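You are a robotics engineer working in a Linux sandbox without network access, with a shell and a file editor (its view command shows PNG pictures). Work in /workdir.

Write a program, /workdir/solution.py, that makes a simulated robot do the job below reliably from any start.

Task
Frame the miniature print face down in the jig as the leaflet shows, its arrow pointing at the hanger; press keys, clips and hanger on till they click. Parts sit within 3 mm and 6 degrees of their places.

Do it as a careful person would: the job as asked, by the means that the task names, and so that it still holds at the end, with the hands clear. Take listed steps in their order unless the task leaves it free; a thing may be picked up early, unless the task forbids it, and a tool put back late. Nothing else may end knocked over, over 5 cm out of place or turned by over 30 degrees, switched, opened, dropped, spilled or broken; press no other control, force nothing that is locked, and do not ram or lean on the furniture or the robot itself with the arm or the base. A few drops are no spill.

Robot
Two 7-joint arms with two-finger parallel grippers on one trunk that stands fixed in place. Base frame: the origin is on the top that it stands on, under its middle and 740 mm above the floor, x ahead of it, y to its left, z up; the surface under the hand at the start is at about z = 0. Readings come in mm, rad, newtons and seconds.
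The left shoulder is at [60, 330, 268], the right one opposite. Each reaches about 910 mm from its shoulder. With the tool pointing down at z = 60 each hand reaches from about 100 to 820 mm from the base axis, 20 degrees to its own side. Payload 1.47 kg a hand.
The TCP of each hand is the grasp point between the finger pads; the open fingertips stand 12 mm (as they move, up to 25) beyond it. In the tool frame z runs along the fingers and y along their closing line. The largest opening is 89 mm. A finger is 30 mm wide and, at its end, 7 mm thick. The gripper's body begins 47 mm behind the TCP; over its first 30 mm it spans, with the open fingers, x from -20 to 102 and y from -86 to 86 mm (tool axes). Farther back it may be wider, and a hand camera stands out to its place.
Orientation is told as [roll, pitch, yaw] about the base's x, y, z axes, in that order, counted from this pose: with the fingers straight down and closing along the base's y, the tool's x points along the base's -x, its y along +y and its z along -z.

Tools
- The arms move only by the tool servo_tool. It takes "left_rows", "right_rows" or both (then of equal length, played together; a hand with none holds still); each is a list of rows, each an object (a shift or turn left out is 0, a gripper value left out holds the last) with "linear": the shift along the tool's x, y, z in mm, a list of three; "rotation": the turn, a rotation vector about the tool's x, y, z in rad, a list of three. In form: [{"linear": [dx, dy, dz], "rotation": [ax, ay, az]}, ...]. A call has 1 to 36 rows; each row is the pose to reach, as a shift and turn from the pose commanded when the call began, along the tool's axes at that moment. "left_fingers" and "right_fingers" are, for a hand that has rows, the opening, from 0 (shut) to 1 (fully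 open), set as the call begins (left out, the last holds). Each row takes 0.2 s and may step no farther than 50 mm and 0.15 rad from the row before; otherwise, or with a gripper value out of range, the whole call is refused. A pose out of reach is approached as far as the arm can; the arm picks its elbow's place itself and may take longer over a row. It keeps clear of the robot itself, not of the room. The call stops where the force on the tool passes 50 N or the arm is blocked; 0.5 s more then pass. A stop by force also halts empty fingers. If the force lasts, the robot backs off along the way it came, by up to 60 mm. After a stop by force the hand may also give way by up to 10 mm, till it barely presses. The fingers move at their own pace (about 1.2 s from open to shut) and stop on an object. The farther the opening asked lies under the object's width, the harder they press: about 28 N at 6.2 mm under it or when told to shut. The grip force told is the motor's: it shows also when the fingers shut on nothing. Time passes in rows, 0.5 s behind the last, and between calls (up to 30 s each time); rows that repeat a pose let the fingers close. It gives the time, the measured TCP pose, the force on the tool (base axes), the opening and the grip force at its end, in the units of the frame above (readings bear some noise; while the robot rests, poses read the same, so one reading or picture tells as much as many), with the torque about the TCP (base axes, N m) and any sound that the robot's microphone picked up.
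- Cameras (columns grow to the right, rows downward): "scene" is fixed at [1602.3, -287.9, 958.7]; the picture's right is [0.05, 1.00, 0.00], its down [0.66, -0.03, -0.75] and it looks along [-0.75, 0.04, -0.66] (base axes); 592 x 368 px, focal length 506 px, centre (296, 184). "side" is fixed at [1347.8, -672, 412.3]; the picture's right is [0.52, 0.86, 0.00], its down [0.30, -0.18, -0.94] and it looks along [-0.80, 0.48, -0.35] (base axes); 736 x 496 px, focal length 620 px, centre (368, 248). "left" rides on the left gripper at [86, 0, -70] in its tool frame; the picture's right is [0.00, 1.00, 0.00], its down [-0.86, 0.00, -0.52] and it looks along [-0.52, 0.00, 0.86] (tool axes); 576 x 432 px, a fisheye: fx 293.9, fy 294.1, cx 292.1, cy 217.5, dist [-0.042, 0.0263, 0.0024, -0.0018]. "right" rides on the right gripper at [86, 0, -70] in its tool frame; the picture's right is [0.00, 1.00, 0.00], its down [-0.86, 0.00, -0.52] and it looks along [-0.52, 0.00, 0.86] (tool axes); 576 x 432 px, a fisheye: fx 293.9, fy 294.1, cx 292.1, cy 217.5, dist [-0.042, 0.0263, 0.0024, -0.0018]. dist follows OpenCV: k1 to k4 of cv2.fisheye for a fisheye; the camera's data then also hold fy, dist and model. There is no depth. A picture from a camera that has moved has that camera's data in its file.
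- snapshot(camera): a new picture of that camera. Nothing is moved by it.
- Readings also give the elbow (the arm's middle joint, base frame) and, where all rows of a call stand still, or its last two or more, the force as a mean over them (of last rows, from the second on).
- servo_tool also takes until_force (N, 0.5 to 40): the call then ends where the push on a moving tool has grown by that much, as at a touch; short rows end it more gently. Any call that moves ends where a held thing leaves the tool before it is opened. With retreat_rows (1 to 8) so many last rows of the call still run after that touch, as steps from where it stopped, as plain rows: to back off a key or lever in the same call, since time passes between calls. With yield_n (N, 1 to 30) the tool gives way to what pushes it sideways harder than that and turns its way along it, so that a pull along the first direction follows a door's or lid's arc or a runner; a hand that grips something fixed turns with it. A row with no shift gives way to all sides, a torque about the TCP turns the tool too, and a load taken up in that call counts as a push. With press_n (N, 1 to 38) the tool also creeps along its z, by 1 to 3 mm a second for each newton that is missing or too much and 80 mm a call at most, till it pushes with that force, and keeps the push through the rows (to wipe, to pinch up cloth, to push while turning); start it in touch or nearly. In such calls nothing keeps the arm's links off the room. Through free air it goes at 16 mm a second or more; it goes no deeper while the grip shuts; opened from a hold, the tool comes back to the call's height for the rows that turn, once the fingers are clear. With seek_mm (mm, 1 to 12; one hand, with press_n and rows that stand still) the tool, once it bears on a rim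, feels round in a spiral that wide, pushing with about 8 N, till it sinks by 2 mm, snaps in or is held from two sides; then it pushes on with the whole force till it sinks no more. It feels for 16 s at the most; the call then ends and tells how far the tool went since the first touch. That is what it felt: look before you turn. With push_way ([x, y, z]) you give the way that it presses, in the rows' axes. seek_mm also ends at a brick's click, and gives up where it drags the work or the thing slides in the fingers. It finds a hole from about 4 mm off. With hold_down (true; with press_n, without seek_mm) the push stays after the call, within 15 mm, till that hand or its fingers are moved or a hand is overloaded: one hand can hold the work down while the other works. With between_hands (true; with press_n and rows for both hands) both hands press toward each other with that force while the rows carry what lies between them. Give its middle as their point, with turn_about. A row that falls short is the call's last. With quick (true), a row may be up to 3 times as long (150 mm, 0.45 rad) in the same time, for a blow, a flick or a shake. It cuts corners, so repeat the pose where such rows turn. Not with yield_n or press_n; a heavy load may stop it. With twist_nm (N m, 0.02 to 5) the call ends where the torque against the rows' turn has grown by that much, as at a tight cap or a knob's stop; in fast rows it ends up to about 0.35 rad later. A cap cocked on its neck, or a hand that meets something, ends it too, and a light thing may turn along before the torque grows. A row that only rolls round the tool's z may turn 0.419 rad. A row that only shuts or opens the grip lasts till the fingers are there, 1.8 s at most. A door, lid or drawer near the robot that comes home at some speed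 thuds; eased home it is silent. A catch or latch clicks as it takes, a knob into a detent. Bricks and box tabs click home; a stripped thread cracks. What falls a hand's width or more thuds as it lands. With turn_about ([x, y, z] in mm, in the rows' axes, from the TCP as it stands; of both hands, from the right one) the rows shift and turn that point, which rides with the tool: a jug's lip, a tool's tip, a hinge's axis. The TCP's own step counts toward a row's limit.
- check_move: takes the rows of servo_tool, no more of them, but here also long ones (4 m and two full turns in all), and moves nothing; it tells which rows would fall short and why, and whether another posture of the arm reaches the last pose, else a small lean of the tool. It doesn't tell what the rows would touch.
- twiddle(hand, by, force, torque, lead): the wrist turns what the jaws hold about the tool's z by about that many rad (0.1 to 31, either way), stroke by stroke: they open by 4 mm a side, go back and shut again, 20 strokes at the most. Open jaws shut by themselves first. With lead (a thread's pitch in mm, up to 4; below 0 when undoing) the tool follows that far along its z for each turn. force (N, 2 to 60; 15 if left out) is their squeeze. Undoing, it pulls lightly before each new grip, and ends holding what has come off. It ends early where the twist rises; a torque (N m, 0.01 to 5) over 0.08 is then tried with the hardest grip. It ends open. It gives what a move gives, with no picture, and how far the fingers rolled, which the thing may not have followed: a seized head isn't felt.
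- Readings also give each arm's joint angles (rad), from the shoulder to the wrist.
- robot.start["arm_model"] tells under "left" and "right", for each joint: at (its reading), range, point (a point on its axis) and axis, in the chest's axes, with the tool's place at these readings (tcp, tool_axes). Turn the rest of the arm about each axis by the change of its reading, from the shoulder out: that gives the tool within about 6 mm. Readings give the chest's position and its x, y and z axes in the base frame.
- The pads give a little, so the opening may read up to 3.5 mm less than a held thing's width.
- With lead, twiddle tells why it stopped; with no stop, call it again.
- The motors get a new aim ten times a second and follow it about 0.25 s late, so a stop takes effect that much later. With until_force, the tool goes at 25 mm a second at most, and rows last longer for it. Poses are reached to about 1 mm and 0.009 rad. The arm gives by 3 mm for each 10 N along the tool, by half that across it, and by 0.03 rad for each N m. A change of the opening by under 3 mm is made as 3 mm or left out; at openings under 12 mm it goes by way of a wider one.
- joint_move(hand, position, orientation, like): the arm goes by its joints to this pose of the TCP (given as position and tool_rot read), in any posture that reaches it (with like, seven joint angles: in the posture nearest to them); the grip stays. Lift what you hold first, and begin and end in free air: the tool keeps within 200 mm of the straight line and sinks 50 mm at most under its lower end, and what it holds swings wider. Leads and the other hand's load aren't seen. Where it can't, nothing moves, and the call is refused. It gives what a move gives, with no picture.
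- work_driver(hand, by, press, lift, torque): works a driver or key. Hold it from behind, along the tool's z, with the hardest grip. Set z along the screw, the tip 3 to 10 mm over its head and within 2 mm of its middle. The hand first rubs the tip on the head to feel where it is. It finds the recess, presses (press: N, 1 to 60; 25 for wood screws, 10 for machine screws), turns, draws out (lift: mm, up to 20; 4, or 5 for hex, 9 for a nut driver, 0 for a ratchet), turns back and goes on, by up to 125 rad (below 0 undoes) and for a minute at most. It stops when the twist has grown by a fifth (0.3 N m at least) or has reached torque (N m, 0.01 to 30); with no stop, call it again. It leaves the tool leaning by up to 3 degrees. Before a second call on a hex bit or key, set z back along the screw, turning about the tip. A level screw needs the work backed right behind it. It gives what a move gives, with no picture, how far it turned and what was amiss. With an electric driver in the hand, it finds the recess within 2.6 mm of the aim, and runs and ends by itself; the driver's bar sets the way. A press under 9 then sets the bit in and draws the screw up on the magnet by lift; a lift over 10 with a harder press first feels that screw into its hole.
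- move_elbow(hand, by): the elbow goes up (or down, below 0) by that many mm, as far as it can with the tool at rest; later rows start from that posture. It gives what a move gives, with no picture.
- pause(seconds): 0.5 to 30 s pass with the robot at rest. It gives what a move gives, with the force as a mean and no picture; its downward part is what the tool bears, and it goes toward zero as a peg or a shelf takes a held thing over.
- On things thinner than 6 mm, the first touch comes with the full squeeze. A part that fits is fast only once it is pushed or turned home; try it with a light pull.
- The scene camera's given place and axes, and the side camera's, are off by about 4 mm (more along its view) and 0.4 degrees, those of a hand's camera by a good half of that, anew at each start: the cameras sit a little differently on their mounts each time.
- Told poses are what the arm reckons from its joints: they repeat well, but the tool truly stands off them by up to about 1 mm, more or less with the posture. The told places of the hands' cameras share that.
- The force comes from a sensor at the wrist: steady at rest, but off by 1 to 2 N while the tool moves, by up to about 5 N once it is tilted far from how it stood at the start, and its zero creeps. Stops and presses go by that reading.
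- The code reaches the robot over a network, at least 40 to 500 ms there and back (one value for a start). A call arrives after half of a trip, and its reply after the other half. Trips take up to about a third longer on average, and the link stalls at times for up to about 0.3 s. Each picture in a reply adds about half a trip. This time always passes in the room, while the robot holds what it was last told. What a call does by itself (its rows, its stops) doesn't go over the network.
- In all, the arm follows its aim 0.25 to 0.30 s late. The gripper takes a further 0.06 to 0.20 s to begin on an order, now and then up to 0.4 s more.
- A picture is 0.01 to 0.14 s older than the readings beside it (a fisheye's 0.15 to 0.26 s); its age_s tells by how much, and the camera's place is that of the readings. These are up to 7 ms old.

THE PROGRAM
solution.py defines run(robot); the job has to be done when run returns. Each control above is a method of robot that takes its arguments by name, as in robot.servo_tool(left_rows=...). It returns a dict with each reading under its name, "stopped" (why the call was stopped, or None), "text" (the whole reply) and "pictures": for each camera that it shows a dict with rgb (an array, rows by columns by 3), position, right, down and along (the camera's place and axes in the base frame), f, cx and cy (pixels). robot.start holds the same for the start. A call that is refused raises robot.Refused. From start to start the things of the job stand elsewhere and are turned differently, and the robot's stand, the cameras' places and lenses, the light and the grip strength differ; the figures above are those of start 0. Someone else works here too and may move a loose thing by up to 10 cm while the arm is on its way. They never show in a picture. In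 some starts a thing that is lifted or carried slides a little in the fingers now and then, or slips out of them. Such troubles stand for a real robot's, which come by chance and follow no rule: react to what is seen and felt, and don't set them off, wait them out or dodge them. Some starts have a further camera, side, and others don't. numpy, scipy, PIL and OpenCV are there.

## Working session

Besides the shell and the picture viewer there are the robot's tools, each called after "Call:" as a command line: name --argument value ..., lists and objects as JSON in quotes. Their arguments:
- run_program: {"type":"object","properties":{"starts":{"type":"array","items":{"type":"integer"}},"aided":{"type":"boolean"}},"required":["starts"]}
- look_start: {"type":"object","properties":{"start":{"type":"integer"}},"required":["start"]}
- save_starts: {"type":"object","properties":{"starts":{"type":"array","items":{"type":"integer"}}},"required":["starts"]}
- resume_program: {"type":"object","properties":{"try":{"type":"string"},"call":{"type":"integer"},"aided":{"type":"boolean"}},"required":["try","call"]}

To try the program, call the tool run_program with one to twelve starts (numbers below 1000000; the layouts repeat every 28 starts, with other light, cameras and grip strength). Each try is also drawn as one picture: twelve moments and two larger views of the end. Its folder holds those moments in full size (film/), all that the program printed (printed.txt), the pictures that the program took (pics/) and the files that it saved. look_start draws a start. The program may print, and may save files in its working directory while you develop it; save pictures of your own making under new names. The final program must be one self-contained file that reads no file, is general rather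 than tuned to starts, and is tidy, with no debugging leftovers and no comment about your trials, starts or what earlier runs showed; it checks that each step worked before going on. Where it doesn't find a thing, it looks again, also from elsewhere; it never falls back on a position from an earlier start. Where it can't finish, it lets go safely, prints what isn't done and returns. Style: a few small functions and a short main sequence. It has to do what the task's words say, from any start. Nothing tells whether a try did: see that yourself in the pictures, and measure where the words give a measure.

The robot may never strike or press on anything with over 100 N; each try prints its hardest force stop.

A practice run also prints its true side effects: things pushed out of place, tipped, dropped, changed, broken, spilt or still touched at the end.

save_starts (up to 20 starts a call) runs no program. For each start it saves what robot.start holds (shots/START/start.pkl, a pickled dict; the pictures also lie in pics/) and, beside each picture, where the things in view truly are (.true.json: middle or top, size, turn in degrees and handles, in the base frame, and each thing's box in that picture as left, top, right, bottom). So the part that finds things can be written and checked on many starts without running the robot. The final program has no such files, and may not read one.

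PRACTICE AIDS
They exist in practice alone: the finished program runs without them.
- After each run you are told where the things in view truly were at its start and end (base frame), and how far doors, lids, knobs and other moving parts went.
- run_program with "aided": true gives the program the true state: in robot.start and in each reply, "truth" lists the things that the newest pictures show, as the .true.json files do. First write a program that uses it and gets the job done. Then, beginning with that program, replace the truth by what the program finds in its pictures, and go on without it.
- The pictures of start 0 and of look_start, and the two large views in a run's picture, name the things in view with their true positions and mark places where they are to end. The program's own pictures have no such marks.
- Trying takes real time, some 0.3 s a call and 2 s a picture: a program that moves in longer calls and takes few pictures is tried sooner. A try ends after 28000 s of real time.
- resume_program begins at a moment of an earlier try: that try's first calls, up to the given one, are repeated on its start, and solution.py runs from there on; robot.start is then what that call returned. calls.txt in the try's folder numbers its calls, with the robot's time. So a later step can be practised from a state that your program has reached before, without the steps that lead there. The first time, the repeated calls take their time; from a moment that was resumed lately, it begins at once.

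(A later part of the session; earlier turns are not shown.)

```bash
cd /workdir/dev; cat p6_parts.py
```

```text
# ---------------------------------------------------------------- the parts

def near(value, middle, width):
    return ramp(abs(value - middle), 1.6 * width, 0.6 * width)


def rail_colour(bright, red, yellow, glare):
    return ramp(yellow, 0.22, 0.32) * ramp(yellow - 1.5 * red, 0.32, 0.22)


def key_colour(bright, red, yellow, glare):
    return ramp(bright, -0.3, -0.6) * ramp(red, -0.02, 0.06) * near(yellow, 0.0, 0.14)


def brass_colour(bright, red, yellow, glare):
    return np.maximum(ramp(yellow - 1.5 * red, 0.17, 0.36) * ramp(yellow, 0.05, 0.2), glare)


def pane_colour(bright, red, yellow, glare):
    return near(red, -0.135, 0.06) * near(yellow, -0.07, 0.06) * near(bright, -0.1, 0.3)


def teal_colour(bright, red, yellow, glare):
    return ramp(red, -0.25, -0.4)


def print_colour(bright, red, yellow, glare):
    white = ramp(bright, 0.0, 0.15) * ramp(red + yellow, -0.15, -0.3)
    return np.max([teal_colour(bright, red, yellow, glare), white, ramp(red, 0.2, 0.35)], 0)


def backing_colour(bright, red, yellow, glare):
    return near(red, 0.14, 0.07) * near(yellow, 0.2, 0.08)


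@dataclass(eq=False)
class Kind:
    """What a part looks like and how it may be held: by a grip to fit it, by a tow to draw it nearer.
    Each is a place along the part, the hand's yaw, the fingertips' height, the width between them and any tilt.
    side tells which hand takes it by a grip. A part that lies the wrong way up is a kind of its own in the same family."""
    name: str
    shape: Shape
    colour: object
    grips: list = ()
    tows: list = ()
    side: str = "right"
    family: object = None

    def __post_init__(self):
        self.family = self.family or self


def both_ways(grips):
    return [(x, yaw + turn, *rest) for x, yaw, *rest in grips for turn in (0, np.pi)]


def all_round(tip, width):
    return [(0, yaw, tip, width) for yaw in np.arange(-8, 8) * np.pi / 8]


def rail_kind(name, half, shifts):
    return Kind(name, rail_shape(half), rail_colour, both_ways((x, 0, 9.5, 30) for x in shifts),
                both_ways((x, 0, 5, 30) for x in shifts + (half - 36, 36 - half)) + all_round(RAIL_H - 0.3, 4.4))


def sheet_kind(name, shape, colour, tip, tows=()):
    """Where a sheet lies flat on something, only the corners of tilted fingers get a hold on it."""
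    grips = [(x * side, np.pi * (side < 0), tip, 55) for x in (-20, 0, -38, 20, 38) for side in (1, -1)]
    return Kind(name, shape, colour, grips + both_ways((x, 0, 0.7, 55, 0.25) for x in (0, -25, 25)), both_ways([(0, 0, tip, 55)]) + list(tows))


def toppled_kind(kind, pitch, yaw):
    """A small part that has fallen over. Its x points to where its top is, and so does the hand that rights it."""
    shape = kind.shape.toppled(pose(pitch=pitch) @ pose(yaw=yaw))
    length, width = shape.high - shape.low - 2
    sides = (1, -1) if pitch > 2 else (1,)
    return Kind("fallen " + kind.name, shape, kind.colour, [(side * (13.5 - length / 2), np.pi * (side < 0), 1.0, width) for side in sides],
                both_ways([(0, 0, 1.0, width), (0, np.pi / 2, 1.0, length)]), family=kind)


SHEET = box(60, 27.5)
BACKING_H = 7.2
HANGER_PINS = [(34.0, 12.0), (34.0, -12.0)]
LONG_RAIL = rail_kind("long rail", 90.4, (0, 15, -15, 30, -30))
SHORT_RAIL = rail_kind("short rail", 57.8, (0, 9, -9))
KEY_OUTLINE = [(9.25, 5.75), (0, 2.9), (-9.25, 5.75), (-9.25, -5.75), (0, -2.9), (9.25, -5.75)]
KEY = Kind("key", Shape([(KEY_OUTLINE, 0, 14)], period=np.pi, spacing=1.2), key_colour,
           *(both_ways([(0, 0, tip, 11.5), (0, np.pi / 2, tip, 18.5)]) for tip in (7.5, 3)))
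PANE = sheet_kind("pane", Shape([(SHEET, 0, 2)], period=np.pi), pane_colour, -3.0)
MAT = sheet_kind("mat", Shape([(SHEET, 0, 2)], [(box(47.2, 17.2), 0, 2)], np.pi), teal_colour, -3.0)
PRINT = sheet_kind("print", PANE.shape, print_colour, -3.0)
FACE_UP = Kind("face-up print", PRINT.shape, print_colour, [(20, 0, -3.5, 55), (-20, np.pi, -3.5, 55), (14, 0, 0.7, 55, 0.25),
                                                           (-14, np.pi, 0.7, 55, 0.25)], PRINT.tows, "left", PRINT)
BACKING = sheet_kind("backing", Shape([(SHEET, 0, BACKING_H)] + [(disc(2.2, *pin), BACKING_H, 12) for pin in HANGER_PINS], period=np.pi,
                                      skip=lambda points: (abs(points[:, 0]) < 50) & (abs(points[:, 1]) < 20)),
                     backing_colour, 1.0, both_ways((x, 0, BACKING_H + 0.3, 28.4) for x in (34, -34)))
CLIP = Kind("clip", Shape([(np.vstack([disc(6)[5:16], disc(4, 21)[15:], disc(4, 21)[:6]]), 0, 2), (disc(6), 0, 10.3),
                           (disc(5), 10.3, 12)], spacing=1.2),
            brass_colour, all_round(4.5, 12), all_round(3, 12))
HANGER = Kind("hanger", Shape([(box(17.5, 5.7), 8, 9.4), (disc(5.8, 12), 0, 8), (disc(5.8, -12), 0, 8)], period=np.pi, spacing=1.2),
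              brass_colour, both_ways([(0, 0, 3, 12)]), both_ways([(0, 0, 3, 12), (0, np.pi / 2, 3, 35.5)]))
BLOCK = Kind("block", Shape([(box(17.5, 6), 0, 8)], period=np.pi), backing_colour)
PLATE = Kind("jig", JIG, None)
REST = Kind("rest", Shape([(box(72, 42), 0, 8)], spacing=100), None)
RAILS, SHEETS = (LONG_RAIL, SHORT_RAIL), (PANE, MAT, PRINT, BACKING, FACE_UP)
FALLEN = {kind: [toppled_kind(kind, *np.radians(turn)) for turn in turns] for kind, turns in (
    (KEY, [(90, 90), (90, 0)]), (CLIP, [(90, 84.5), (90, -84.5), (180, 90)]), (HANGER, [(90, 90), (180, 90)]))}
KEY_ON_ITS_HEAD = toppled_kind(KEY, np.pi, np.pi / 2)
KIT = {LONG_RAIL: 2, SHORT_RAIL: 2, BACKING: 1, MAT: 1, PRINT: 1, PANE: 1, HANGER: 1, CLIP: 4, KEY: 4, BLOCK: 8}

RAIL_SEATS = [(LONG_RAIL, pose(0, -43, PLATE_H)), (LONG_RAIL, pose(0, 43, PLATE_H, np.pi)),
              (SHORT_RAIL, pose(75.5, 0, PLATE_H, np.pi / 2)), (SHORT_RAIL, pose(-75.5, 0, PLATE_H, -np.pi / 2))]
KEY_SEATS = [pose(75.5 * x, 43 * y, PLATE_H + RAIL_H - 14, -x * y * np.pi / 4) for x, y in ((1, 1), (-1, -1), (1, -1), (-1, 1))]
SHEET_SEATS = {kind: pose(z=PLATE_H + LIP_H + 2 * layer, yaw=np.pi) for layer, kind in enumerate(SHEETS[:4])}
CLIP_SEATS = [seat @ pose(z=RAIL_H, yaw=np.pi / 2) for _, seat in RAIL_SEATS]
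HANGER_SEAT = SHEET_SEATS[BACKING] @ pose(HANGER_PINS[0][0], 0, BACKING_H, np.pi / 2)
FRAME = Shape([(box(90.5, 58), 0, RAIL_H)],
              [(outline, 0, RAIL_H) for outline in [box(60.5, 28)] + [apply(seat, np.c_[KEY_OUTLINE, np.zeros(6)])[:, :2] for seat in KEY_SEATS]],
              skip=lambda points: points[:, 2] < RAIL_H)


@dataclass(eq=False)
class Part:
    """found counts the surveys before the one that found it: a part that was found late has been moved or has fallen."""
    kind: Kind
    place: np.ndarray
    score: float = 0.0
    support: float = 0.0
    found: int = 0
    pressed: bool = False
    clicked: bool = False


def tints(view, board):
    """Brightness, redness and yellowness of each pixel, measured against the board's own colour, and its glare."""
    logs = np.log(cv2.GaussianBlur(view.rgb, (0, 0), 0.7) + 8)
    points = ground(pose(), BOARD_HALF, 0, 5.0).reshape(-1, 3)
    points = apply(board, points[(abs(points[:, 0] - JIG_ON_BOARD) > 115) | (abs(points[:, 1]) > 85)])
    seen = read(logs, view.project(points[view.sees(points)]))
    red, green, blue = np.moveaxis(logs - (np.median(seen, 0) if len(seen) else 0), -1, 0)
    return np.float32([(red + green + blue) / 3, red - green, green - blue, ramp(view.rgb[..., :2].min(2), 238, 250)])


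def best_views(views, point, count):
    seeing = [view for view in views if view.sees(point + np.array([(0, 0, 0), (12, 12, 0), (-12, -12, 0)])).all()]
    return sorted(seeing, key=lambda view: np.linalg.norm(view.place[:3, 3] - point))[:count]


def on_board(points, board, margin=0.0):
    return (abs(apply(inv(board), points)[..., :2]) < np.subtract(BOARD_HALF, margin)).all(-1)


def heights(points, board, parts):
    """Height of the table, the board or the topmost part at each point."""
    top = BOARD_Z * on_board(points, board)
    for part in parts:
        local = apply(inv(part.place), points)
        top = np.maximum(top, points[..., 2] - local[..., 2] + part.kind.shape.span(local)[1])
    return top


def colour_finds(kind, views, board, parts):
    """Places on and around the board that look like the kind of part, other than those of small parts that are known."""
    points = ground(board, np.add(BOARD_HALF, 50), BOARD_Z, 1.0 if kind.shape.radius < 30 else 2.0)
    if kind in FALLEN:
        points[..., 2] = cv2.medianBlur(np.float32(heights(points, board, [part for part in parts if part.kind.family not in FALLEN])), 5)
    levels = (8,) if kind in SHEETS else (2, 16) if kind in RAILS else (2, 12) if kind is KEY else (0.55 * kind.shape.height,)
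    evidence = top_view(views, [kind.colour(*tints(view, board)) for view in views], points, levels)
    if kind is PRINT:
        evidence *= on_board(points, board, 6)
    if kind in FALLEN:
        known = heights(points, board, [part for part in parts if part.kind.colour is kind.colour]) > BOARD_Z
        evidence *= 1 - cv2.dilate(np.uint8(known), np.ones((7, 7)))
    for score, place in matches(evidence, points, kind.shape, 5, KIT[kind] + (25 if kind in FALLEN else 5)):
        best = settle(kind, best_views(views, place[:3, 3], 4), place) if score > 0.15 else Fit(place)
        if best.support > 0.1:
            yield Part(kind, best.place, score * best.support * (1 if best.support > 0.55 else 0.5), best.support)


def settle(kind, views, place):
    """Fits a part that was found by its colour, either way round and at whatever height and slant it lies."""
    turn = 7 / kind.shape.radius
    guesses = [(pose(z=5), (5, 5, 7, 0, 0, turn))] if kind in SHEETS else [(pose(), (5, 5, 1, 0, 0, turn))]
    if kind in RAILS + SHEETS:
        guesses += [(pose(z=7, roll=roll, pitch=pitch), (5, 5, 6, 0.12, 0.07, turn))
                    for roll, pitch in ((0, 0), (0.2, 0), (-0.2, 0), (0, 0.12), (0, -0.12))]
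    if kind in RAILS:
        guesses += [(guess @ pose(y=7, yaw=np.pi), spread) for guess, spread in guesses]
    fits = [fit(views, kind.shape, place @ guess, spread) for guess, spread in guesses]
    best = max(fits, key=lambda found: found.support - 0.03 * (tilt_of(found.place) > 1e-3))
    return Fit(levelled(best.place), best.support)


def levelled(place):
    """The pose made exact, if it is about flat on the board or on the blocks that the sheets start on."""
    for level in (BOARD_Z, BOARD_Z + BLOCK.shape.height):
        if tilt_of(place) < 0.025 and abs(place[2, 3] - level) < 1.6:
            return pose(*place[:2, 3], level, yaw_of(place))
    return place


def resting(kind, level, board, parts):
    """The pose in which a large part, let down at this place, comes to rest on what lies under it."""
    points = footprint(Part(kind, pose()), 3.0)
    under = heights(apply(level, points), board, parts)
    z, along, across = linprog((1, 0, 0), -np.c_[np.ones(len(points)), points[:, :2]], -under, bounds=(None, None)).x
    return raised(level, z) @ pose(pitch=-np.arctan(along), roll=np.arctan(across))


def resting_fits(kind, views, around, shifts, board, parts):
    """Fits of a large part that start from where it would come to rest, at these shifts and turns from a place."""
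    nearby = best_views(views, pose(*around[:2, 3], 20)[:3, 3], 4)
    seeds = [resting(kind, pose(*around[:2, 3], yaw=yaw_of(around)) @ pose(x, y, yaw=turn), board, parts) for x, y, turn in shifts if nearby]
    return narrowed(nearby, kind.shape, seeds, (7, 6, 4, 0.1, 0.06, 7 / kind.shape.radius),
                    lambda place: not any(mistaken(Part(kind, place), other) for other in parts))


def candidates(kind, views, board, parts, last_places=()):
    """Finds for a kind of part, the likeliest first. If the clear ones aren't enough, edges are sought around the others and its last places."""
    finds = sorted(colour_finds(kind, views, board, parts), key=lambda part: -part.score)
    if kind in RAILS + SHEETS:
        yield from (part for part in finds if part.support > 0.8)
        finds = [part for part in finds if part.support <= 0.8]
        searches = [(last, TRIALS[:140, :3] * (40, 35, 0.5)) for last in last_places]
        searches += [(part.place, TRIALS[:24, :3] * (16, 14, 0.15)) for part in finds if last_places and not any(mistaken(part, other) for other in parts)]
        finds += [Part(kind, levelled(found.place), found.support - (0.28 if kind in RAILS else 0.45), found.support)
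                  for around, shifts in searches for found in resting_fits(kind, views, around, shifts, board, parts)]
    yield from sorted(finds, key=lambda part: -part.score)[:10]


def colour_share(kind, place, views, board):
    """How much of the part, if it is there, shows its own colour."""
    points = footprint(Part(kind, pose()), 1.5)
    points[:, 2] = np.mean(kind.shape.span(points), 0)
    return np.mean([read(kind.colour(*tints(view, board)), view.project(apply(place, points))).mean() for view in views])


def small_fit(kind, views, spots, leaning):
    """The best fit of a small part around any of the spots, as it lies level there or leans at any slant."""
    shape = kind.shape
    centred = pose(*-(shape.low + shape.high) / 2)
    if leaning:
        seeds = [pose(*spots[-1] + (0, 0, 4 + 4 * z), shape.period * yaw / 2, 0.55 * pitch, 0.55 * roll) @ raised(centred, -shape.height / 2)
                 for yaw, pitch, roll, z in TRIALS[1:41, :4]]
        return max(narrowed(views, shape, seeds, (6, 6, 6, 0.25, 0.25, 0.25)), key=lambda found: found.support)
    rough = max((fit(views, shape, pose(*spot, yaw) @ centred, (7, 7, 1, 0, 0, 0.25))
                 for spot, yaw in product(spots, np.arange(0, shape.period, 0.45))), key=lambda found: found.support)
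    fine = fit(views, shape, rough.place, (2, 2, 3, 0.2, 0.2, 0.1))
    return fine if fine.support > rough.support + 0.08 else rough


def examine(arm, part, board, parts):
    """Looks closely, from three sides, at what may be a small part. Returns it as it stands, lies or leans."""
    middle = footprint(part).mean(0)
    views = views_of(arm, [(middle, yaw) for yaw in np.arange(3) * 2 * np.pi / 3], 165, 0.45)
    levels = np.unique(np.round(np.percentile(heights(middle + np.c_[disc(9), np.zeros(20)], board, parts), (10, 90), method="nearest")))
    best = Part(part.kind, part.place)
    for leaning in (False, True):
        for kind in [part.kind] + FALLEN[part.kind] if views and best.score < 0.78 else ():
            found = small_fit(kind, views, [np.r_[middle[:2], level] for level in levels], leaning)
            score = (found.support - 0.06 * leaning) * ramp(colour_share(kind, found.place, views, board), 0.1, 0.65)
            best = max(best, Part(kind, found.place, score, found.support), key=lambda part: part.score)
    print('  examine', len(views), middle, levels, best.kind.name, '%.2f/%.2f' % (best.score, best.support), best.place[:3, 3], 'tilt %.2f' % tilt_of(best.place))
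    return best


def footprint(part, cell=2.0):
    shape = part.kind.shape
    points = ground(pose(), (shape.radius,) * 2, 0, cell).reshape(-1, 3)
    return apply(part.place, points[np.isfinite(shape.span(points)[1])])


def overlap(first, second):
    """Share of the first part's footprint that lies over or under the second."""
    return np.isfinite(second.kind.shape.span(apply(inv(second.place), footprint(first)))[1]).mean()


def rests_on(upper, lower):
    points = footprint(upper)
    local = apply(inv(lower.place), points)
    top = lower.kind.shape.span(local)[1]
    return np.isfinite(top).any() and np.median((local[:, 2] - top)[np.isfinite(top)]) > -0.5 * lower.kind.shape.height - 1


def mistaken(part, other):
    """Whether a find is just another look at a part that is known already."""
    return overlap(part, other) > 0.3 and not (rests_on(part, other) and part.place[2, 3] > other.place[2, 3] + 5)


def merged(parts, origin):
    """One shape, in the origin's frame, of parts that stand upright."""
    prisms, edges = [], []
    for part in parts:
        link, shape = inv(origin) @ part.place, part.kind.shape
        prisms += [(apply(link, np.c_[outline, 0 * outline[:, 0]])[:, :2], low + link[2, 3], high + link[2, 3])
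                   for outline, low, high in shape.prisms]
        edges.append(shape.moved_edges(link))
    shape = Shape(prisms, spacing=100)
    shape.edges = np.vstack(edges)
    return shape


def log_colours(view, place, points):
    return np.log(read(view.rgb, view.project(apply(place, points))) + 8)


def shows_picture(view, place):
    """Whether the print lies with its picture up: the picture's ground is teal, the back is white."""
    colours = log_colours(view, place, ground(pose(), (45, 18), 2, 2.0))
    return np.mean(colours[..., 1] - colours[..., 0] > 0.3) > 0.12


def top_end(kind, view, place):
    """The pose of the print or the backing with x toward the arrow's head or the hanger's pins."""
    def mark(way):
        if kind is PRINT:
            colours = log_colours(view, way, np.vstack([ground(pose(25, y), (20, 2), 2, 1.0) for y in (9, -9)]))
            return np.mean(colours[..., 2] - colours[..., 0] > 0.3)
        patches = [log_colours(view, way, ground(pose(*pin), (5, 5), 8, 0.4)).reshape(-1, 3) for pin in HANGER_PINS]
        return np.mean([np.percentile(np.linalg.norm(patch - np.median(patch, 0), axis=1), 95) for patch in patches])

    ways = sorted(((mark(way), way) for way in (place, place @ pose(yaw=np.pi))), key=lambda pair: pair[0])
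    print('  top end', kind.name, ways[0][0], ways[1][0])
    if ways[1][0] < 1.5 * ways[0][0] + 0.03:
        raise Trouble("the %s's top end can't be told" % kind.name)
    return ways[1][1]
```

```bash
cd /workdir/dev; cat p8_steps.py p9_main.py
```

```text
# ---------------------------------------------------------------- bringing parts to their seats

FRAME_TOP = BOARD_Z + PLATE_H + RAIL_H


def line_up(bench, held, seats, gap):
    """Brings the held part over the handiest seat, by pictures that show it together with the frame. Returns that seat."""
    arm, kind, origin = held.arm, held.part.kind, bench.jig
    if kind in RAILS + (KEY,):
        guide = merged(bench.frame_parts(RAILS if kind is KEY else RAILS + (PLATE,)), origin)
    else:
        guide = merged([Part(Kind("frame", FRAME, None), raised(origin, PLATE_H))], origin)
    seat = inv(origin) @ min(seats, key=lambda seat: awkwardness(arm, held.hand_for(seat)))
    arm.travel(held.hand_for(raised(origin @ seat, gap + 4)), gap + 4)
    for tries in range(5):
        held.check()
        view = arm.look()
        if not held.locate(view):
            raise Trouble("the %s has slipped in the fingers" % kind.name)
        place = view.hand @ held.in_hand
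        base = fit([view], guide, origin, (2.5, 2.5, 0.5, 0, 0, 0.012), [(kind.shape, place)])
        origin = base.place
        miss = six_of(inv(raised(origin @ seat, gap)) @ place)
        print('  line', '%.2f/%d' % (base.support, base.count), 'base', six_of(inv(bench.jig) @ origin)[[0, 1, 2, 5]] * [1, 1, 1, 57], 'miss', miss * [1, 1, 1, 57, 57, 57])
        if base.support < 0.5:
            raise Trouble("the frame is not as it was left")
        if tries == 4 or (tries and max(abs(miss[0]), abs(miss[1]) + abs(miss[5]) * kind.shape.radius / 2) < 0.4):
            break
        arm.correct(held.hand_for(raised(origin @ seat, gap)))
    return origin @ seat


def lay_rail(bench, held, seats):
    """Lowers the rail past its neighbours' mitres, then between the jig's corners."""
    arm, goal = held.arm, line_up(bench, held, seats, RAIL_H + 5)
    arm.glide(held.hand_for(goal @ pose(0, -2, RAIL_H + 3)))
    arm.touch_down(10)
    for x, y in ((0, 0.9), (1.3, 1.3), (-1.3, 1.3), (0, 2.2), (2.4, 1.3), (-2.4, 1.3)):
        arm.glide(held.hand_for(goal @ pose(x, y, 11)), speed=60, hold=1)
        arm.touch_down(12.5)
        print('  lower', x, y, held.height_over(goal), six_of(inv(goal) @ held.place())[:2])
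        if held.height_over(goal) < 2:
            break
    else:
        raise Trouble("the rail doesn't go into the jig")
    arm.glide(held.hand_for(goal @ pose(0, -0.5)), speed=20, hold=1)
    held.release()


def put_on(bench, held, seats):
    """Lowers a key into its pocket, or a clip or the hanger onto the pins, feeling round where it meets a rim."""
    arm, kind = held.arm, held.part.kind
    goal = line_up(bench, held, seats, kind.shape.height + 4 if kind is KEY else 10)
    lowest = max(arm.hand[2, 3] - held.height_over(goal), FRAME_TOP + tip_depth(held.width))
    arm.touch_down(arm.hand[2, 3] - lowest + 1)
    print('  down', arm.hand[2, 3] - lowest, six_of(inv(goal) @ held.place())[:2])
    if arm.hand[2, 3] > lowest + 2.2:
        arm.press(6)
    if arm.hand[2, 3] > lowest + 2.2:
        arm.glide(arm.goal, hold=5, press_n=8, seek_mm=3)
        print('  seek', arm.hand[2, 3] - lowest, six_of(inv(goal) @ held.place())[:2], arm.stopped)
        arm.press(6)
    if arm.hand[2, 3] > lowest + 2.2 and not arm.clicks:
        raise Trouble("the %s doesn't go into its place" % kind.name)
    held.release()


TAKING = grip_at(-20, 0, -3.0, 55)
OVER, HANGING = pose(z=2, roll=np.pi), pose(pitch=np.pi / 2)


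def meeting_place(bench, given):
    """Where the hands can meet with most room: the print stands upright there, its face toward the left hand."""
    places = [pose(x, y, z, turn) @ frame((0, 0, 0), np.c_[(0, 0, 1), (1, 0, 0), (0, 1, 0)])
              for x, y, z, turn in product((380, 440), (0, 60), (170, 220), (0, -0.4))]
    return max(places, key=lambda place: min(bench.left.room(given.hand_for(place)), bench.right.room(place @ OVER @ TAKING.hand),
                                             bench.right.room(place @ OVER @ raised(TAKING.hand, 70))))


def swing_up(arm, hand):
    """Goes to a pose with the fingers level, by way of one with the fingers down."""
    arm.travel(hand @ pose(z=40) @ HANGING)
    if not arm.glide(hand, hold=2):
        raise Trouble("the %s arm was stopped on its way" % arm.side)
    print('  swung', arm.joints, arm.clearance(arm.joints), six_of(inv(hand) @ arm.hand))


def turn_print_over(bench):
    """The left hand lifts the print and offers its back to the right hand."""
    left, right = bench.left, bench.right
    given = take(bench, FACE_UP)
    if given.in_hand[0, 0] < 0:
        given.in_hand = given.in_hand @ pose(yaw=np.pi)
    place = meeting_place(bench, given)
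    print('  meet', place[:3, 3])
    swing_up(left, given.hand_for(place))
    given.check()
    place = place @ OVER
    swing_up(right, place @ raised(TAKING.hand, 70))
    for gap in (30, 0):
        seen = fit([right.look()], PRINT.shape, place, (6, 5, 5, 0.03, 0.03, 0.03))
        print('  offered %.2f' % seen.support, six_of(inv(place) @ seen.place) * [1, 1, 1, 57, 57, 57])
        if seen.support < 0.45:
            raise Trouble("the print is not in the left hand")
        place = seen.place
        right.glide(place @ raised(TAKING.hand, gap), speed=50, opening=67, hold=3)
    shut_on(right, PRINT, 55)
    held = Held(right, Part(PRINT, place), inv(right.hand) @ place, 55)
    held.check()
    given.release(7)
    left.glide(left.goal @ pose(z=70))
    left.glide(left.goal @ pose(z=60) @ HANGING)
    left.travel(LEFT_PARK, floor=100)
    right.glide(right.goal @ HANGING)
    print('  after', left.joints, right.joints)
    return held


def lay_sheet(bench, held, seats):
    """Lowers a sheet into the frame as far as the fingers go. The print's arrow and the backing's pins point the same way."""
    arm, kind = held.arm, held.part.kind
    if kind in (PRINT, BACKING):
        held.check()
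        view = arm.look()
        if kind is PRINT and shows_picture(view, view.hand @ held.in_hand):
            held.part.kind = FACE_UP
            raise Trouble("the print is face up")
        held.in_hand, seats = inv(view.hand) @ top_end(kind, view, view.hand @ held.in_hand), seats[:1]
    goal = line_up(bench, held, seats, FRAME_TOP - seats[0][2, 3] + 4)
    arm.touch_down(arm.hand[2, 3] - tip_depth(held.width) - FRAME_TOP + 1)
    print('  lower', arm.hand[2, 3] - tip_depth(held.width) - FRAME_TOP, six_of(inv(goal) @ held.place())[:2])
    held.release(3)


# ---------------------------------------------------------------- seating and checking them

def back_off(arm):
    """Raises the empty hand straight up from the frame and opens it."""
    arm.glide(pose(*arm.goal[:2, 3], FRAME_TOP + 55, yaw_of(arm.goal)))
    arm.glide(raised(arm.goal, 15), opening=FULL_OPEN, hold=7)


def inspect(bench, kind, seat):
    """Backs off and checks that a part lies in its seat: a key by its colour, as its pocket has the same edges. Returns its pose."""
    back_off(bench.right)
    view = bench.right.look()
    if kind is KEY:
        dark = read(key_colour(*tints(view, bench.board)), view.project(footprint(Part(KEY, raised(seat, KEY.shape.height)), 1.0)))
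        found = Fit(seat, float(dark.mean() > 0.42))
    else:
        spread = (3, 3, 2, 0.02, 0.02, 0.4 if kind is CLIP else 3 / kind.shape.radius)
        found = fit([view], kind.shape, seat, spread, [(rail.kind.shape, rail.place) for rail in bench.frame_parts(RAILS)])
    miss = six_of(inv(seat) @ found.place)
    print('  result', kind.name, '%.2f/%d' % (found.support, found.count), miss * [1, 1, 1, 57, 57, 57])
    if found.support < 0.5 or abs(miss[:3]).max() > (2.5 if kind in RAILS else 4):
        raise Trouble("the %s is not in its place" % kind.name)
    return found.place


def press_home(bench, kind, seat):
    """Presses on a key, a clip or the hanger with the shut fingertips till it clicks. One that stands on a rim is rubbed round first."""
    arm, proud = bench.right, False
    top = pose(*seat[:2, 3], seat[2, 3] + kind.shape.height + tip_depth(0), yaw_of(arm.goal))
    for aside in (0, 2, -2):
        if arm.clicks:
            break
        arm.shift(z=top[2, 3] + 17 - arm.hand[2, 3])
        arm.glide(raised(top, 17) @ pose(y=aside), opening=0, hold=3 + int(arm.opening / 14))
        arm.touch_down(19)
        print('  top', (arm.hand - top)[:3, 3])
        proud = (arm.hand - top)[2, 3] > (9 if kind is KEY else 5)
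        if not proud:
            arm.press(14, 22, 30, 38, 38)
        elif aside > 0:
            arm.glide(arm.goal, hold=5, press_n=6, seek_mm=3)
            arm.press(2)
    back_off(arm)
    if proud and not arm.clicks:
        raise Trouble("the %s stands too high to be pressed" % kind.name)
    if not arm.clicks:
        inspect(bench, kind, seat)


def leave_loose(bench, kind, seat):
    """Keys are pressed only once all four are in, so that a rail can still be lifted for one that is on its head."""
    bench.right.shift(z=25)


def press_key(bench, key):
    """A key that has fallen may be on its head, which doesn't show. It then doesn't click, and has to come out again."""
    arm, top = bench.right, raised(key.place, KEY.shape.height + tip_depth(0) + 17)
    arm.clicks = 0
    arm.travel(min((top @ pose(yaw=turn * np.pi / 4) for turn in range(8)),
                   key=lambda hand: awkwardness(arm, hand) + abs(yaw_of(inv(arm.goal) @ hand))), 20, FRAME_TOP + 15)
    bench.fitted.remove(key)
    bench.trails[KEY] = [key.place]
    press_home(bench, KEY, key.place)
    bench.fitted.append(key)
    rails = [rail for rail in bench.frame_parts(RAILS) if key in bench.keys_in(rail) and not any(other.clicked for other in bench.keys_in(rail))]
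    if key.found and rails and not arm.clicks:
        lift_out(bench, min(rails, key=lambda rail: np.linalg.norm(rail.place[:2, 3] - arm.shoulder[:2])), key)
    key.pressed, key.clicked = True, bool(arm.clicks)


def lift_out(bench, rail, wrong):
    """Lifts a rail out of the jig, and its keys with it, and lays it on the board."""
    print('  lift out', rail.kind.name)
    keys = {key: inv(rail.place) @ key.place for key in bench.keys_in(rail)}
    bench.fitted = [part for part in bench.fitted if part is not rail and part not in keys]
    bench.loose.append(rail)
    move_away(bench, rail)
    for key, link in keys.items():
        key.kind, key.place = (KEY_ON_ITS_HEAD, rail.place @ link @ pose(yaw=np.pi / 2)) if key is wrong else (KEY, rail.place @ link)
        bench.loose.append(key)
    raise Trouble("a key was on its head")


def aim_clip(bench, seat, slack):
    """Turns a clip on its pin till its tongue points straight inward."""
    arm = bench.right
    for _ in range(3):
        place = inspect(bench, CLIP, seat)
        error = wrap(yaw_of(place) - yaw_of(seat))
        if abs(error) < slack:
            return True
        hand = pose(*place[:2, 3], seat[2, 3] + 5 + tip_depth(12), yaw_of(arm.goal) + error)
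        arm.glide(raised(hand, 20), opening=20, hold=6)
        arm.glide(hand, speed=25, until_force=4, hold=1)
        shut_on(arm, CLIP, 12)
        arm.glide(arm.goal @ pose(yaw=-error), hold=3, twist_nm=0.4)
        print('  turned', error * 57, arm.stopped, arm.squeeze, arm.opening)
        arm.set_opening(20)
    return False


def fasten_clip(bench, kind, seat):
    aim_clip(bench, seat, 0.04)
    press_home(bench, kind, seat)
    if not aim_clip(bench, seat, 0.07):
        bench.flaws.append("a clip may stand askew")


def lies_flat(bench, kind, seat):
    """Feels with the open fingers whether both ends of a sheet lie at its depth in the frame."""
    arm, top = bench.right, seat[2, 3] + kind.shape.prisms[0][2] + tip_depth(FULL_OPEN) - 0.9
    probe = min(either_way(pose(*seat[:2, 3], top, yaw_of(seat) + np.pi / 2)), key=lambda hand: awkwardness(arm, hand))
    back_off(arm)
    arm.travel(raised(probe, 25), 25, FRAME_TOP + 15)
    arm.touch_down(arm.hand[2, 3] - top + 4)
    gap = arm.hand[2, 3] - top - bench.depth_error
    print('  probe', gap, bench.depth_error)
    back_off(arm)
    if gap < (-2.2 if kind in (PANE, BACKING) else -1.1):
        raise Trouble("the %s is not in the frame" % kind.name)
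    bench.depth_error += gap * (gap < 2.5)
    return gap < 2.5


def tuck_in(arm, seat):
    """Wipes along the frame's back toward the opening from all four sides, for a sheet that hangs on its rim."""
    for x, y, way in ((22, 28, np.pi / 2), (-22, -28, -np.pi / 2), (60.5, -20, 0), (-60.5, 20, np.pi)):
        rim = pose(*apply(seat, (x, y, 0))[:2], FRAME_TOP + tip_depth(0), yaw_of(seat) + way)
        hand = min(either_way(rim @ pose(21, yaw=np.pi / 2)), key=lambda hand: awkwardness(arm, hand))
        wipe(arm, hand, -15.5 * rim[:3, 0], floor=FRAME_TOP + 20)


def seat_sheet(bench, kind, seat):
    for _ in range(2):
        if lies_flat(bench, kind, seat):
            return
        bench.right.look()  # DEBUG
        tuck_in(bench.right, seat)
    if not lies_flat(bench, kind, seat):
        raise Trouble("the %s hangs on the frame's rim" % kind.name)


# ---------------------------------------------------------------- the job

TRIES_PER_STEP = 8
STEPS = ([(kind, seat, lay_rail, inspect) for kind, seat in RAIL_SEATS]
         + [(KEY, seat, put_on, leave_loose) for seat in KEY_SEATS]
         + [(kind, seat, lay_sheet, seat_sheet) for kind, seat in SHEET_SEATS.items()]
         + [(CLIP, seat, put_on, fasten_clip) for seat in CLIP_SEATS]
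         + [(HANGER, HANGER_SEAT, put_on, press_home)])


def steps_left(bench):
    return [step for step in STEPS
            if not any(part.kind is step[0] and apart(part.place, bench.jig @ step[1]) < 1 for part in bench.fitted)]


def lost_over(held, seat):
    """Whether the hand has just lost its part right over the seat, so that it may have fallen into place."""
    miss = inv(seat) @ held.place()
    return not held.still_held() and np.hypot(*miss[:2, 3]) < 6 and miss[2, 3] < 40 and abs(yaw_of(miss @ miss)) < 0.2


def fit_part(bench, kind, seat, bring, finish):
    seat, bench.right.clicks = bench.jig @ seat, 0
    seats = either_way(seat) if kind.shape.period == np.pi else [seat]
    face_up = kind is PRINT and not any(part.kind is PRINT for part in bench.loose)
    held = turn_print_over(bench) if face_up else take(bench, kind, seats)
    try:
        bring(bench, held, seats)
    except Trouble:
        if not lost_over(held, seat):
            raise
        print('  lost over the seat')
        held.part.found = bench.surveys
        held.release()
    bench.trails[kind].append(seat)
    finish(bench, kind, seat)
    bench.fitted.append(replace(held.part, place=seat, pressed=False, clicked=bench.right.clicks > 0))
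    bench.misses.clear()


def advance(bench):
    """Fits the next part or, once all keys are in, presses one: first the one that is least sure to click."""
    keys = bench.frame_parts([KEY])
    waiting = [key for key in keys if not (key.pressed or key.clicked)]
    if waiting and len(keys) == KIT[KEY]:
        press_key(bench, max(waiting, key=lambda key: key.found))
    else:
        fit_part(bench, *steps_left(bench)[0])


def let_go(bench):
    """Frees both hands: what they still hold is laid on the board."""
    for arm in (bench.left, bench.right):
        if arm.held and not arm.held.still_held():
            print('  lost at', arm.held.place()[:3, 3])
            bench.trails[arm.held.part.kind.family].append(arm.held.place())
            arm.load, arm.held = FINGERTIPS, None
        if tilt_of(arm.hand) > 1.2:
            arm.glide(arm.goal @ pose(z=60) @ HANGING)
        arm.shift(z=max(0, 110 - arm.hand[2, 3]))
    for arm in (bench.left, bench.right):
        if arm.held:
            put_down(bench, arm.held)
        arm.set_opening(FULL_OPEN)
        if arm is bench.left and apart(arm.hand, LEFT_PARK) > 20:
            arm.travel(LEFT_PARK, floor=100)


def do_next_step(bench):
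    """Does one more step. After a mishap it frees the hands, looks over the board and tries again."""
    for attempt in range(TRIES_PER_STEP):
        try:
            if attempt:
                let_go(bench)
                tidy(bench)
            return advance(bench)
        except (Trouble, bench.robot.Refused) as trouble:
            print("TROUBLE %s" % trouble, bench.robot.n)  # DEBUG
            bench.right.look()  # DEBUG
            reason = trouble
    raise Trouble(reason)


def give_up(bench):
    """Leaves the hands empty and clear. What can't be brought to a free spot is set down right under the hand."""
    with suppress(Trouble, bench.robot.Refused):
        let_go(bench)
    for arm in (bench.left, bench.right):
        if arm.held:
            arm.touch_down(arm.hand[2, 3])
            arm.held.release()
            arm.shift(z=80)


def run(robot):
    bench = Bench(robot)
    try:
        bench.find_place()
        bench.survey()
        while steps_left(bench):
            do_next_step(bench)
    except (Trouble, robot.Refused) as trouble:
        bench.flaws.append("%s, so these are not fitted: %s" % (trouble, ", ".join(step[0].name for step in steps_left(bench))))
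        if bench.fitted:
            give_up(bench)
    for flaw in bench.flaws + ["a %s didn't click" % part.kind.name for part in bench.frame_parts(FALLEN) if not part.clicked]:
        print("Not done: " + flaw)
```

```bash
cd /workdir/dev; cat data.py mkexp.py e_steps.py; cat f.sh; diff <(sed -n '/^def pushes/,/^def nudge/p' ../bak_036/p7_bench.py) /dev/null
```

```text
from sol import *
from lib import load_pic,save
import pickle,glob,json,time,sys
np.set_printoptions(precision=2,suppress=True,linewidth=200)
S=np.array([1,1,1,57.3,57.3,57.3])
def rundir(p): return (glob.glob('/workdir/runs/'+p) or sorted(glob.glob('/workdir/runs/%s*'%p)))[-1]
def pics(d,cam='right'):
    return [f for f in sorted(glob.glob(d+'/pics/*_%s.png'%cam),key=lambda f:int(f.split('/')[-1].split('_')[0])) if '/000_' not in f]
def truth(s):
    T={}
    for f in glob.glob(f'/workdir/shots/{s%28}/pics/*.true.json'):
        for t in json.load(open(f))['things']: T[(t['name'],tuple(t['centre']))]=t
    return list(T.values())
K={k.name:k for k in list(KIT)+[PLATE,FACE_UP]+sum(FALLEN.values(),[])}
def state(d,n=0):
    st=pickle.load(open(d+'/s%d.pkl'%n,'rb'));b=Bench.__new__(Bench);b.jig=st['jig'];b.board=st.get('board',b.jig@pose(16))
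    b.loose=[Part(K[n],p) for n,p,*_ in st['loose']];b.fitted=[Part(K[n],p) for n,p,*_ in st['fitted']];b.st=st;b.rests=[Part(REST,p) for n,p,*_ in st.get('rests',[])];b.trails={k:[] for k in KIT};b.surveys=0;b.misses=[];return b
def view(d,b,f,opening=89,side='right'):
    a=b.st['arms'][side];return View(load_pic(f),a['mount'],opening,np.mean(a['offsets'],0))
def load(p,a=4,z=14):
    d=rundir(p)
    if glob.glob(d+'/cal.pkl'):
        jig,leaflet,mount=pickle.load(open(d+'/cal.pkl','rb'));b=Bench.__new__(Bench);b.jig=jig;b.loose=[];b.fitted=[Part(PLATE,jig)]
        return b,[View(load_pic(f),mount,89) for f in pics(d)[a:z]]
    b=state(d);return b,[view(d,b,f) for f in pics(d)[a:z]]
def draw(v,shape,place,im=None,k=3,col=(255,0,0)):
    if im is None: im=cv2.resize(v.rgb.astype(np.uint8),None,fx=k,fy=k,interpolation=cv2.INTER_CUBIC)
    e=shape.seen_edges(apply(inv(place),v.place[:3,3]))
    for p in v.project(apply(place,e[:,:3])): cv2.circle(im,tuple(int(x) for x in (p+.5)*k),1,col,-1)
    return im
def crop(v,im,point,r,k=3):
    c=(v.project(np.array([point]))[0]*k).astype(int);return cv2.getRectSubPix(im,(2*r,2*r),(float(c[0]),float(c[1])))
def show(ims,cols=4):
    while len(ims)%cols: ims.append(ims[0]*0)
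    cv2.imwrite('/tmp/a.png',np.vstack([np.hstack(ims[i:i+cols]) for i in range(0,len(ims),cols)])[...,::-1])
def arms(b):
    import copy
    for s in('right','left'):
        a=Arm.__new__(Arm);vars(a).update(copy.deepcopy(b.st['arms'][s]));a.held=None;setattr(b,s,a)
    return b
K['rest']=REST
def looks(p):
    d=sorted(glob.glob('/workdir/runs/%s'%p))[-1];L=pickle.load(open(d+'/looks.pkl','rb'))
    fs=[f for f in sorted(glob.glob(d+'/pics/*.png'),key=lambda f:(int(f.split('/')[-1].split('_')[0]),f)) if '/000_' not in f][-len(L):]
    def get(k):
        l=L[k];v=View(load_pic(fs[k]),l['mount'],l['opening'],l['offset']);v.info=l;return v
    return d,get,L
import sys,pickle,base64,subprocess,glob,numpy as np
# usage: mkexp.py body.py [run:step] [NAME=value ...]
subprocess.run(['sh','/workdir/dev/mk.sh'],cwd='/workdir/dev')
s=open('/workdir/dev/sol.py').read()+open('/workdir/dev/exp_head.py').read()+'STATE=None;RESURVEY=0;LAST=99\n'
for a in sys.argv[2:]:
    if '=' in a: s+=a+'\n';continue
    r,n=a.split(':');d=sorted(glob.glob('/workdir/runs/%s'%r))[-1];st=pickle.load(open(d+'/s%s.pkl'%n,'rb'));print('resume',d.split('/')[-1],'at call',st['call'])
    s+='import base64\nSTATE=pickle.loads(base64.b64decode(%r))\n'%base64.b64encode(pickle.dumps(st))
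open('/workdir/solution.py','w').write(s+open(sys.argv[1]).read())
FAULTS=globals().get('FAULTS',0);PLAN={};SEEN=[];NOW=[0]
def drop(held,why):
    a=held.arm;w=a.opening;print('FAULT',why,held.part.kind.name,np.round(apply(inv(B.jig),(a.hand@held.in_hand)[:3,3])))
    a.set_opening(w+16);a.set_opening(max(w-7,0));raise Trouble('dropped')
_line=line_up
def line_up(b,held,seats,gap):
    f=PLAN.pop(NOW[0],None);a=held.arm
    if f=='lift': drop(held,f)
    if f=='transit':
        p=a.hand@held.in_hand;u=RNG.uniform(.3,.95);q=pose(*(p[:2,3]*(1-u)+u*seats[0][:2,3]),SAFE_Z+8,yaw_of(p)+RNG.uniform(-.6,.6))
        a.travel(held.hand_for(q));drop(held,f)
    if f=='edge':
        p=a.hand@held.in_hand;U=np.linspace(0,1,50)[:,None];Q=p[:2,3]*(1-U)+U*seats[0][:2,3];J=abs(apply(inv(b.jig),np.c_[Q,0*U]))[:,:2]
        i=np.argmax((J<np.array([106.7,74.1])+RNG.uniform(-12,25)*min(1,held.part.kind.shape.radius/40)).all(1))
        a.travel(held.hand_for(pose(*Q[i],SAFE_Z+2,yaw_of(p)+U[i,0]*wrap(yaw_of(seats[0])-yaw_of(p),np.pi))));drop(held,f)
    if f=='topple': a.travel(raised(tipping_pose(b,held),25+RNG.uniform(0,30)),25);drop(held,f)
    g=_line(b,held,seats,gap)
    if f=='line': a.shift(*RNG.uniform(-2,2,2),4,hold=1);drop(held,f)
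    if f=='offset':
        m=pose(*(RNG.uniform(1.2,3.5,2)*RNG.choice([-1,1],2)*RNG.permutation([1,RNG.choice([0,1])])));print('FAULT offset',m[:2,3]);a.correct(held.hand_for(raised(g@m,gap)))
    if f in('turn','snapped'):
        print('FAULT',f);a.correct(held.hand_for(raised(g@pose(yaw=RNG.choice([-.16,.16])),gap)));SKIP[:]=[1]*(f=='snapped')
    return g
SKIP=[];_aim=aim_clip
def aim_clip(b,seat,slack):
    if SKIP: SKIP.pop();return
    return _aim(b,seat,slack)
_swing=swing_up
def swing_up(arm,hand):
    _swing(arm,hand)
    if PLAN.get(NOW[0])=='hand' and arm.held: PLAN.pop(NOW[0]);drop(arm.held,'hand')
def run(robot):
    global B,RNG
    RNG=np.random.default_rng(int(abs(np.sum(robot.start['pictures'].get('scene',{}).get('position',robot.start['right_position'])))*100)+FAULTS)
    if FAULTS:
        c=lambda x:x[RNG.integers(len(x))]
        PLAN[c([0,1,2,3])]=c(['lift','transit','transit','line']);PLAN[c([4,5,6,7])]=c(['transit','line','topple'])
        s=RNG.permutation([8,9,10,11])
        for k in s[:2]: PLAN[int(k)]=c(['lift','transit','transit','transit','line']+['hand']*3*int(k==10))
        s=RNG.permutation([12,13,14,15]);PLAN[int(s[0])]=c(['snapped','','']);PLAN[c([int(s[1]),16])]=c(['transit','line','topple'])
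        if FAULTS>=10:
            PLAN.clear()
            for k in(c([0,1,2,3]),8,9,10,11,c([12,13,14,15]),16): PLAN[k]='edge'
            PLAN[c([4,5,6,7])]=c(['line','line','edge'])
        if FAULTS>=20:
            PLAN.clear()
            for k in list(RNG.permutation([8,9,10,11])[:2])+list(RNG.permutation([c([0,1,2,3]),c([4,5,6,7]),c([12,13,14,15]),16])[:2]): PLAN[int(k)]=c(['edge','edge','transit'])
        if globals().get('FIXED'): PLAN.clear();PLAN.update(FIXED(RNG,c))
        print('PLAN',PLAN)
    robot=Counted(robot,STATE['call'] if STATE else 0)
    try:
        if STATE: b=restore(robot,STATE)
        else: b=Bench(robot);b.find_place()
        B=b
        if not STATE or RESURVEY: b.survey()
        while steps_left(b):
            n=NOW[0]=[s is steps_left(b)[0] for s in STEPS].index(True)
            if n>LAST: break
            m=n+100*SEEN.count(n);SEEN.append(n);dump(b,'s%d'%m);print('STEP',m,STEPS[n][0].name,'call',robot.n)
            do_next_step(b)
    except Trouble as e: print('Not done',e)
    except Exception as e: print('CRASH',traceback.format_exc())
    dump(b,'s99')
    try:
        if steps_left(b): give_up(b)
    except Exception as e: print('CRASH',traceback.format_exc())
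    print('DONE',len(b.fitted)-1,b.flaws+[p.kind.name+' no click' for p in b.frame_parts(FALLEN) if not p.clicked])
grep -v '^  \(held\|line\|rail\)' | tr '\n' '~' | sed -E 's/~   #([0-9]+)(~   #[0-9]+)*~   #([0-9]+)/ #\1-\3/g; s/~   #/ #/g' | tr '~' '\n' | sed -E 's/^survey.*missing/survey missing/' | cut -c1-170
1,25d0
< def pushes(bench, part):
<     """The ways to push a part with both fingertips, which lean forward lest they climb it: merit, first pose, shift and opening."""
<     others, points = bench.around(part), footprint(part, 3.0)
<     level, grips = plucking_grips(bench, part)
<     taken = cKDTree(np.vstack([footprint(other, 4.0)[:, :2] for other in others + bench.fitted[:1]]))
<     for side, aside, slant, length in product(np.arange(4) * np.pi / 2, (0, 5, -5), (0, -0.3, 0.3), (20, 35, 55, 80)):
<         line = pose(*points.mean(0)[:2], 0, yaw_of(part.place) + side) @ pose(y=aside)
<         local = apply(inv(line), points)
<         opening = np.clip(np.ptp(local[:, 1]) - 20 - 4 * abs(aside), 0, 45)
<         back = local[:, 0].min() - 5 - 0.25 * part.kind.shape.height
<         floor = heights(apply(line, np.c_[box(2, opening / 2 + 7, back), np.zeros(4)]), bench.jig, others).max()
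<         hand = line @ pose(back, 0, floor, np.pi, -0.25) @ pose(15, 0, tip_depth(opening))
<         edge = min(local[np.hypot(local[:, 0] - back, local[:, 1] - y).argmin(), 2] for y in (opening / 2, -opening / 2))
<         way = line[:3, :3] @ (length * np.array([np.cos(slant), np.sin(slant), 0]))
<         swept = points + np.linspace(0.2, 1, 5)[:, None, None] * way
<         rubs = np.mean(heights(swept, bench.jig, others) > swept[..., 2] + 2)
<         start = line[:3, 0] * (local[:, 0].min() - back)
<         if (floor < edge + 2.5 and rubs < 0.04 and on_board(swept[-1], bench.jig, 3).all()
<                 and all(finger_room(pose(*share * (start + way)) @ raised(hand, 1), opening, others, 0) >= 0 for share in np.linspace(0, 1, 6))):
<             room = max(finger_room(pose(*way) @ part.place @ grip.hand, grip.width, others) for grip in grips[::2])
<             gap = np.minimum(taken.query(swept[-1, :, :2])[0], 20).mean()
<             yield 4 * min(room, 2) + gap - 0.03 * length - 0.3 * abs(aside) - 40 * rubs, hand, start + way, opening
< 
< 
< def nudge(bench, part):
```

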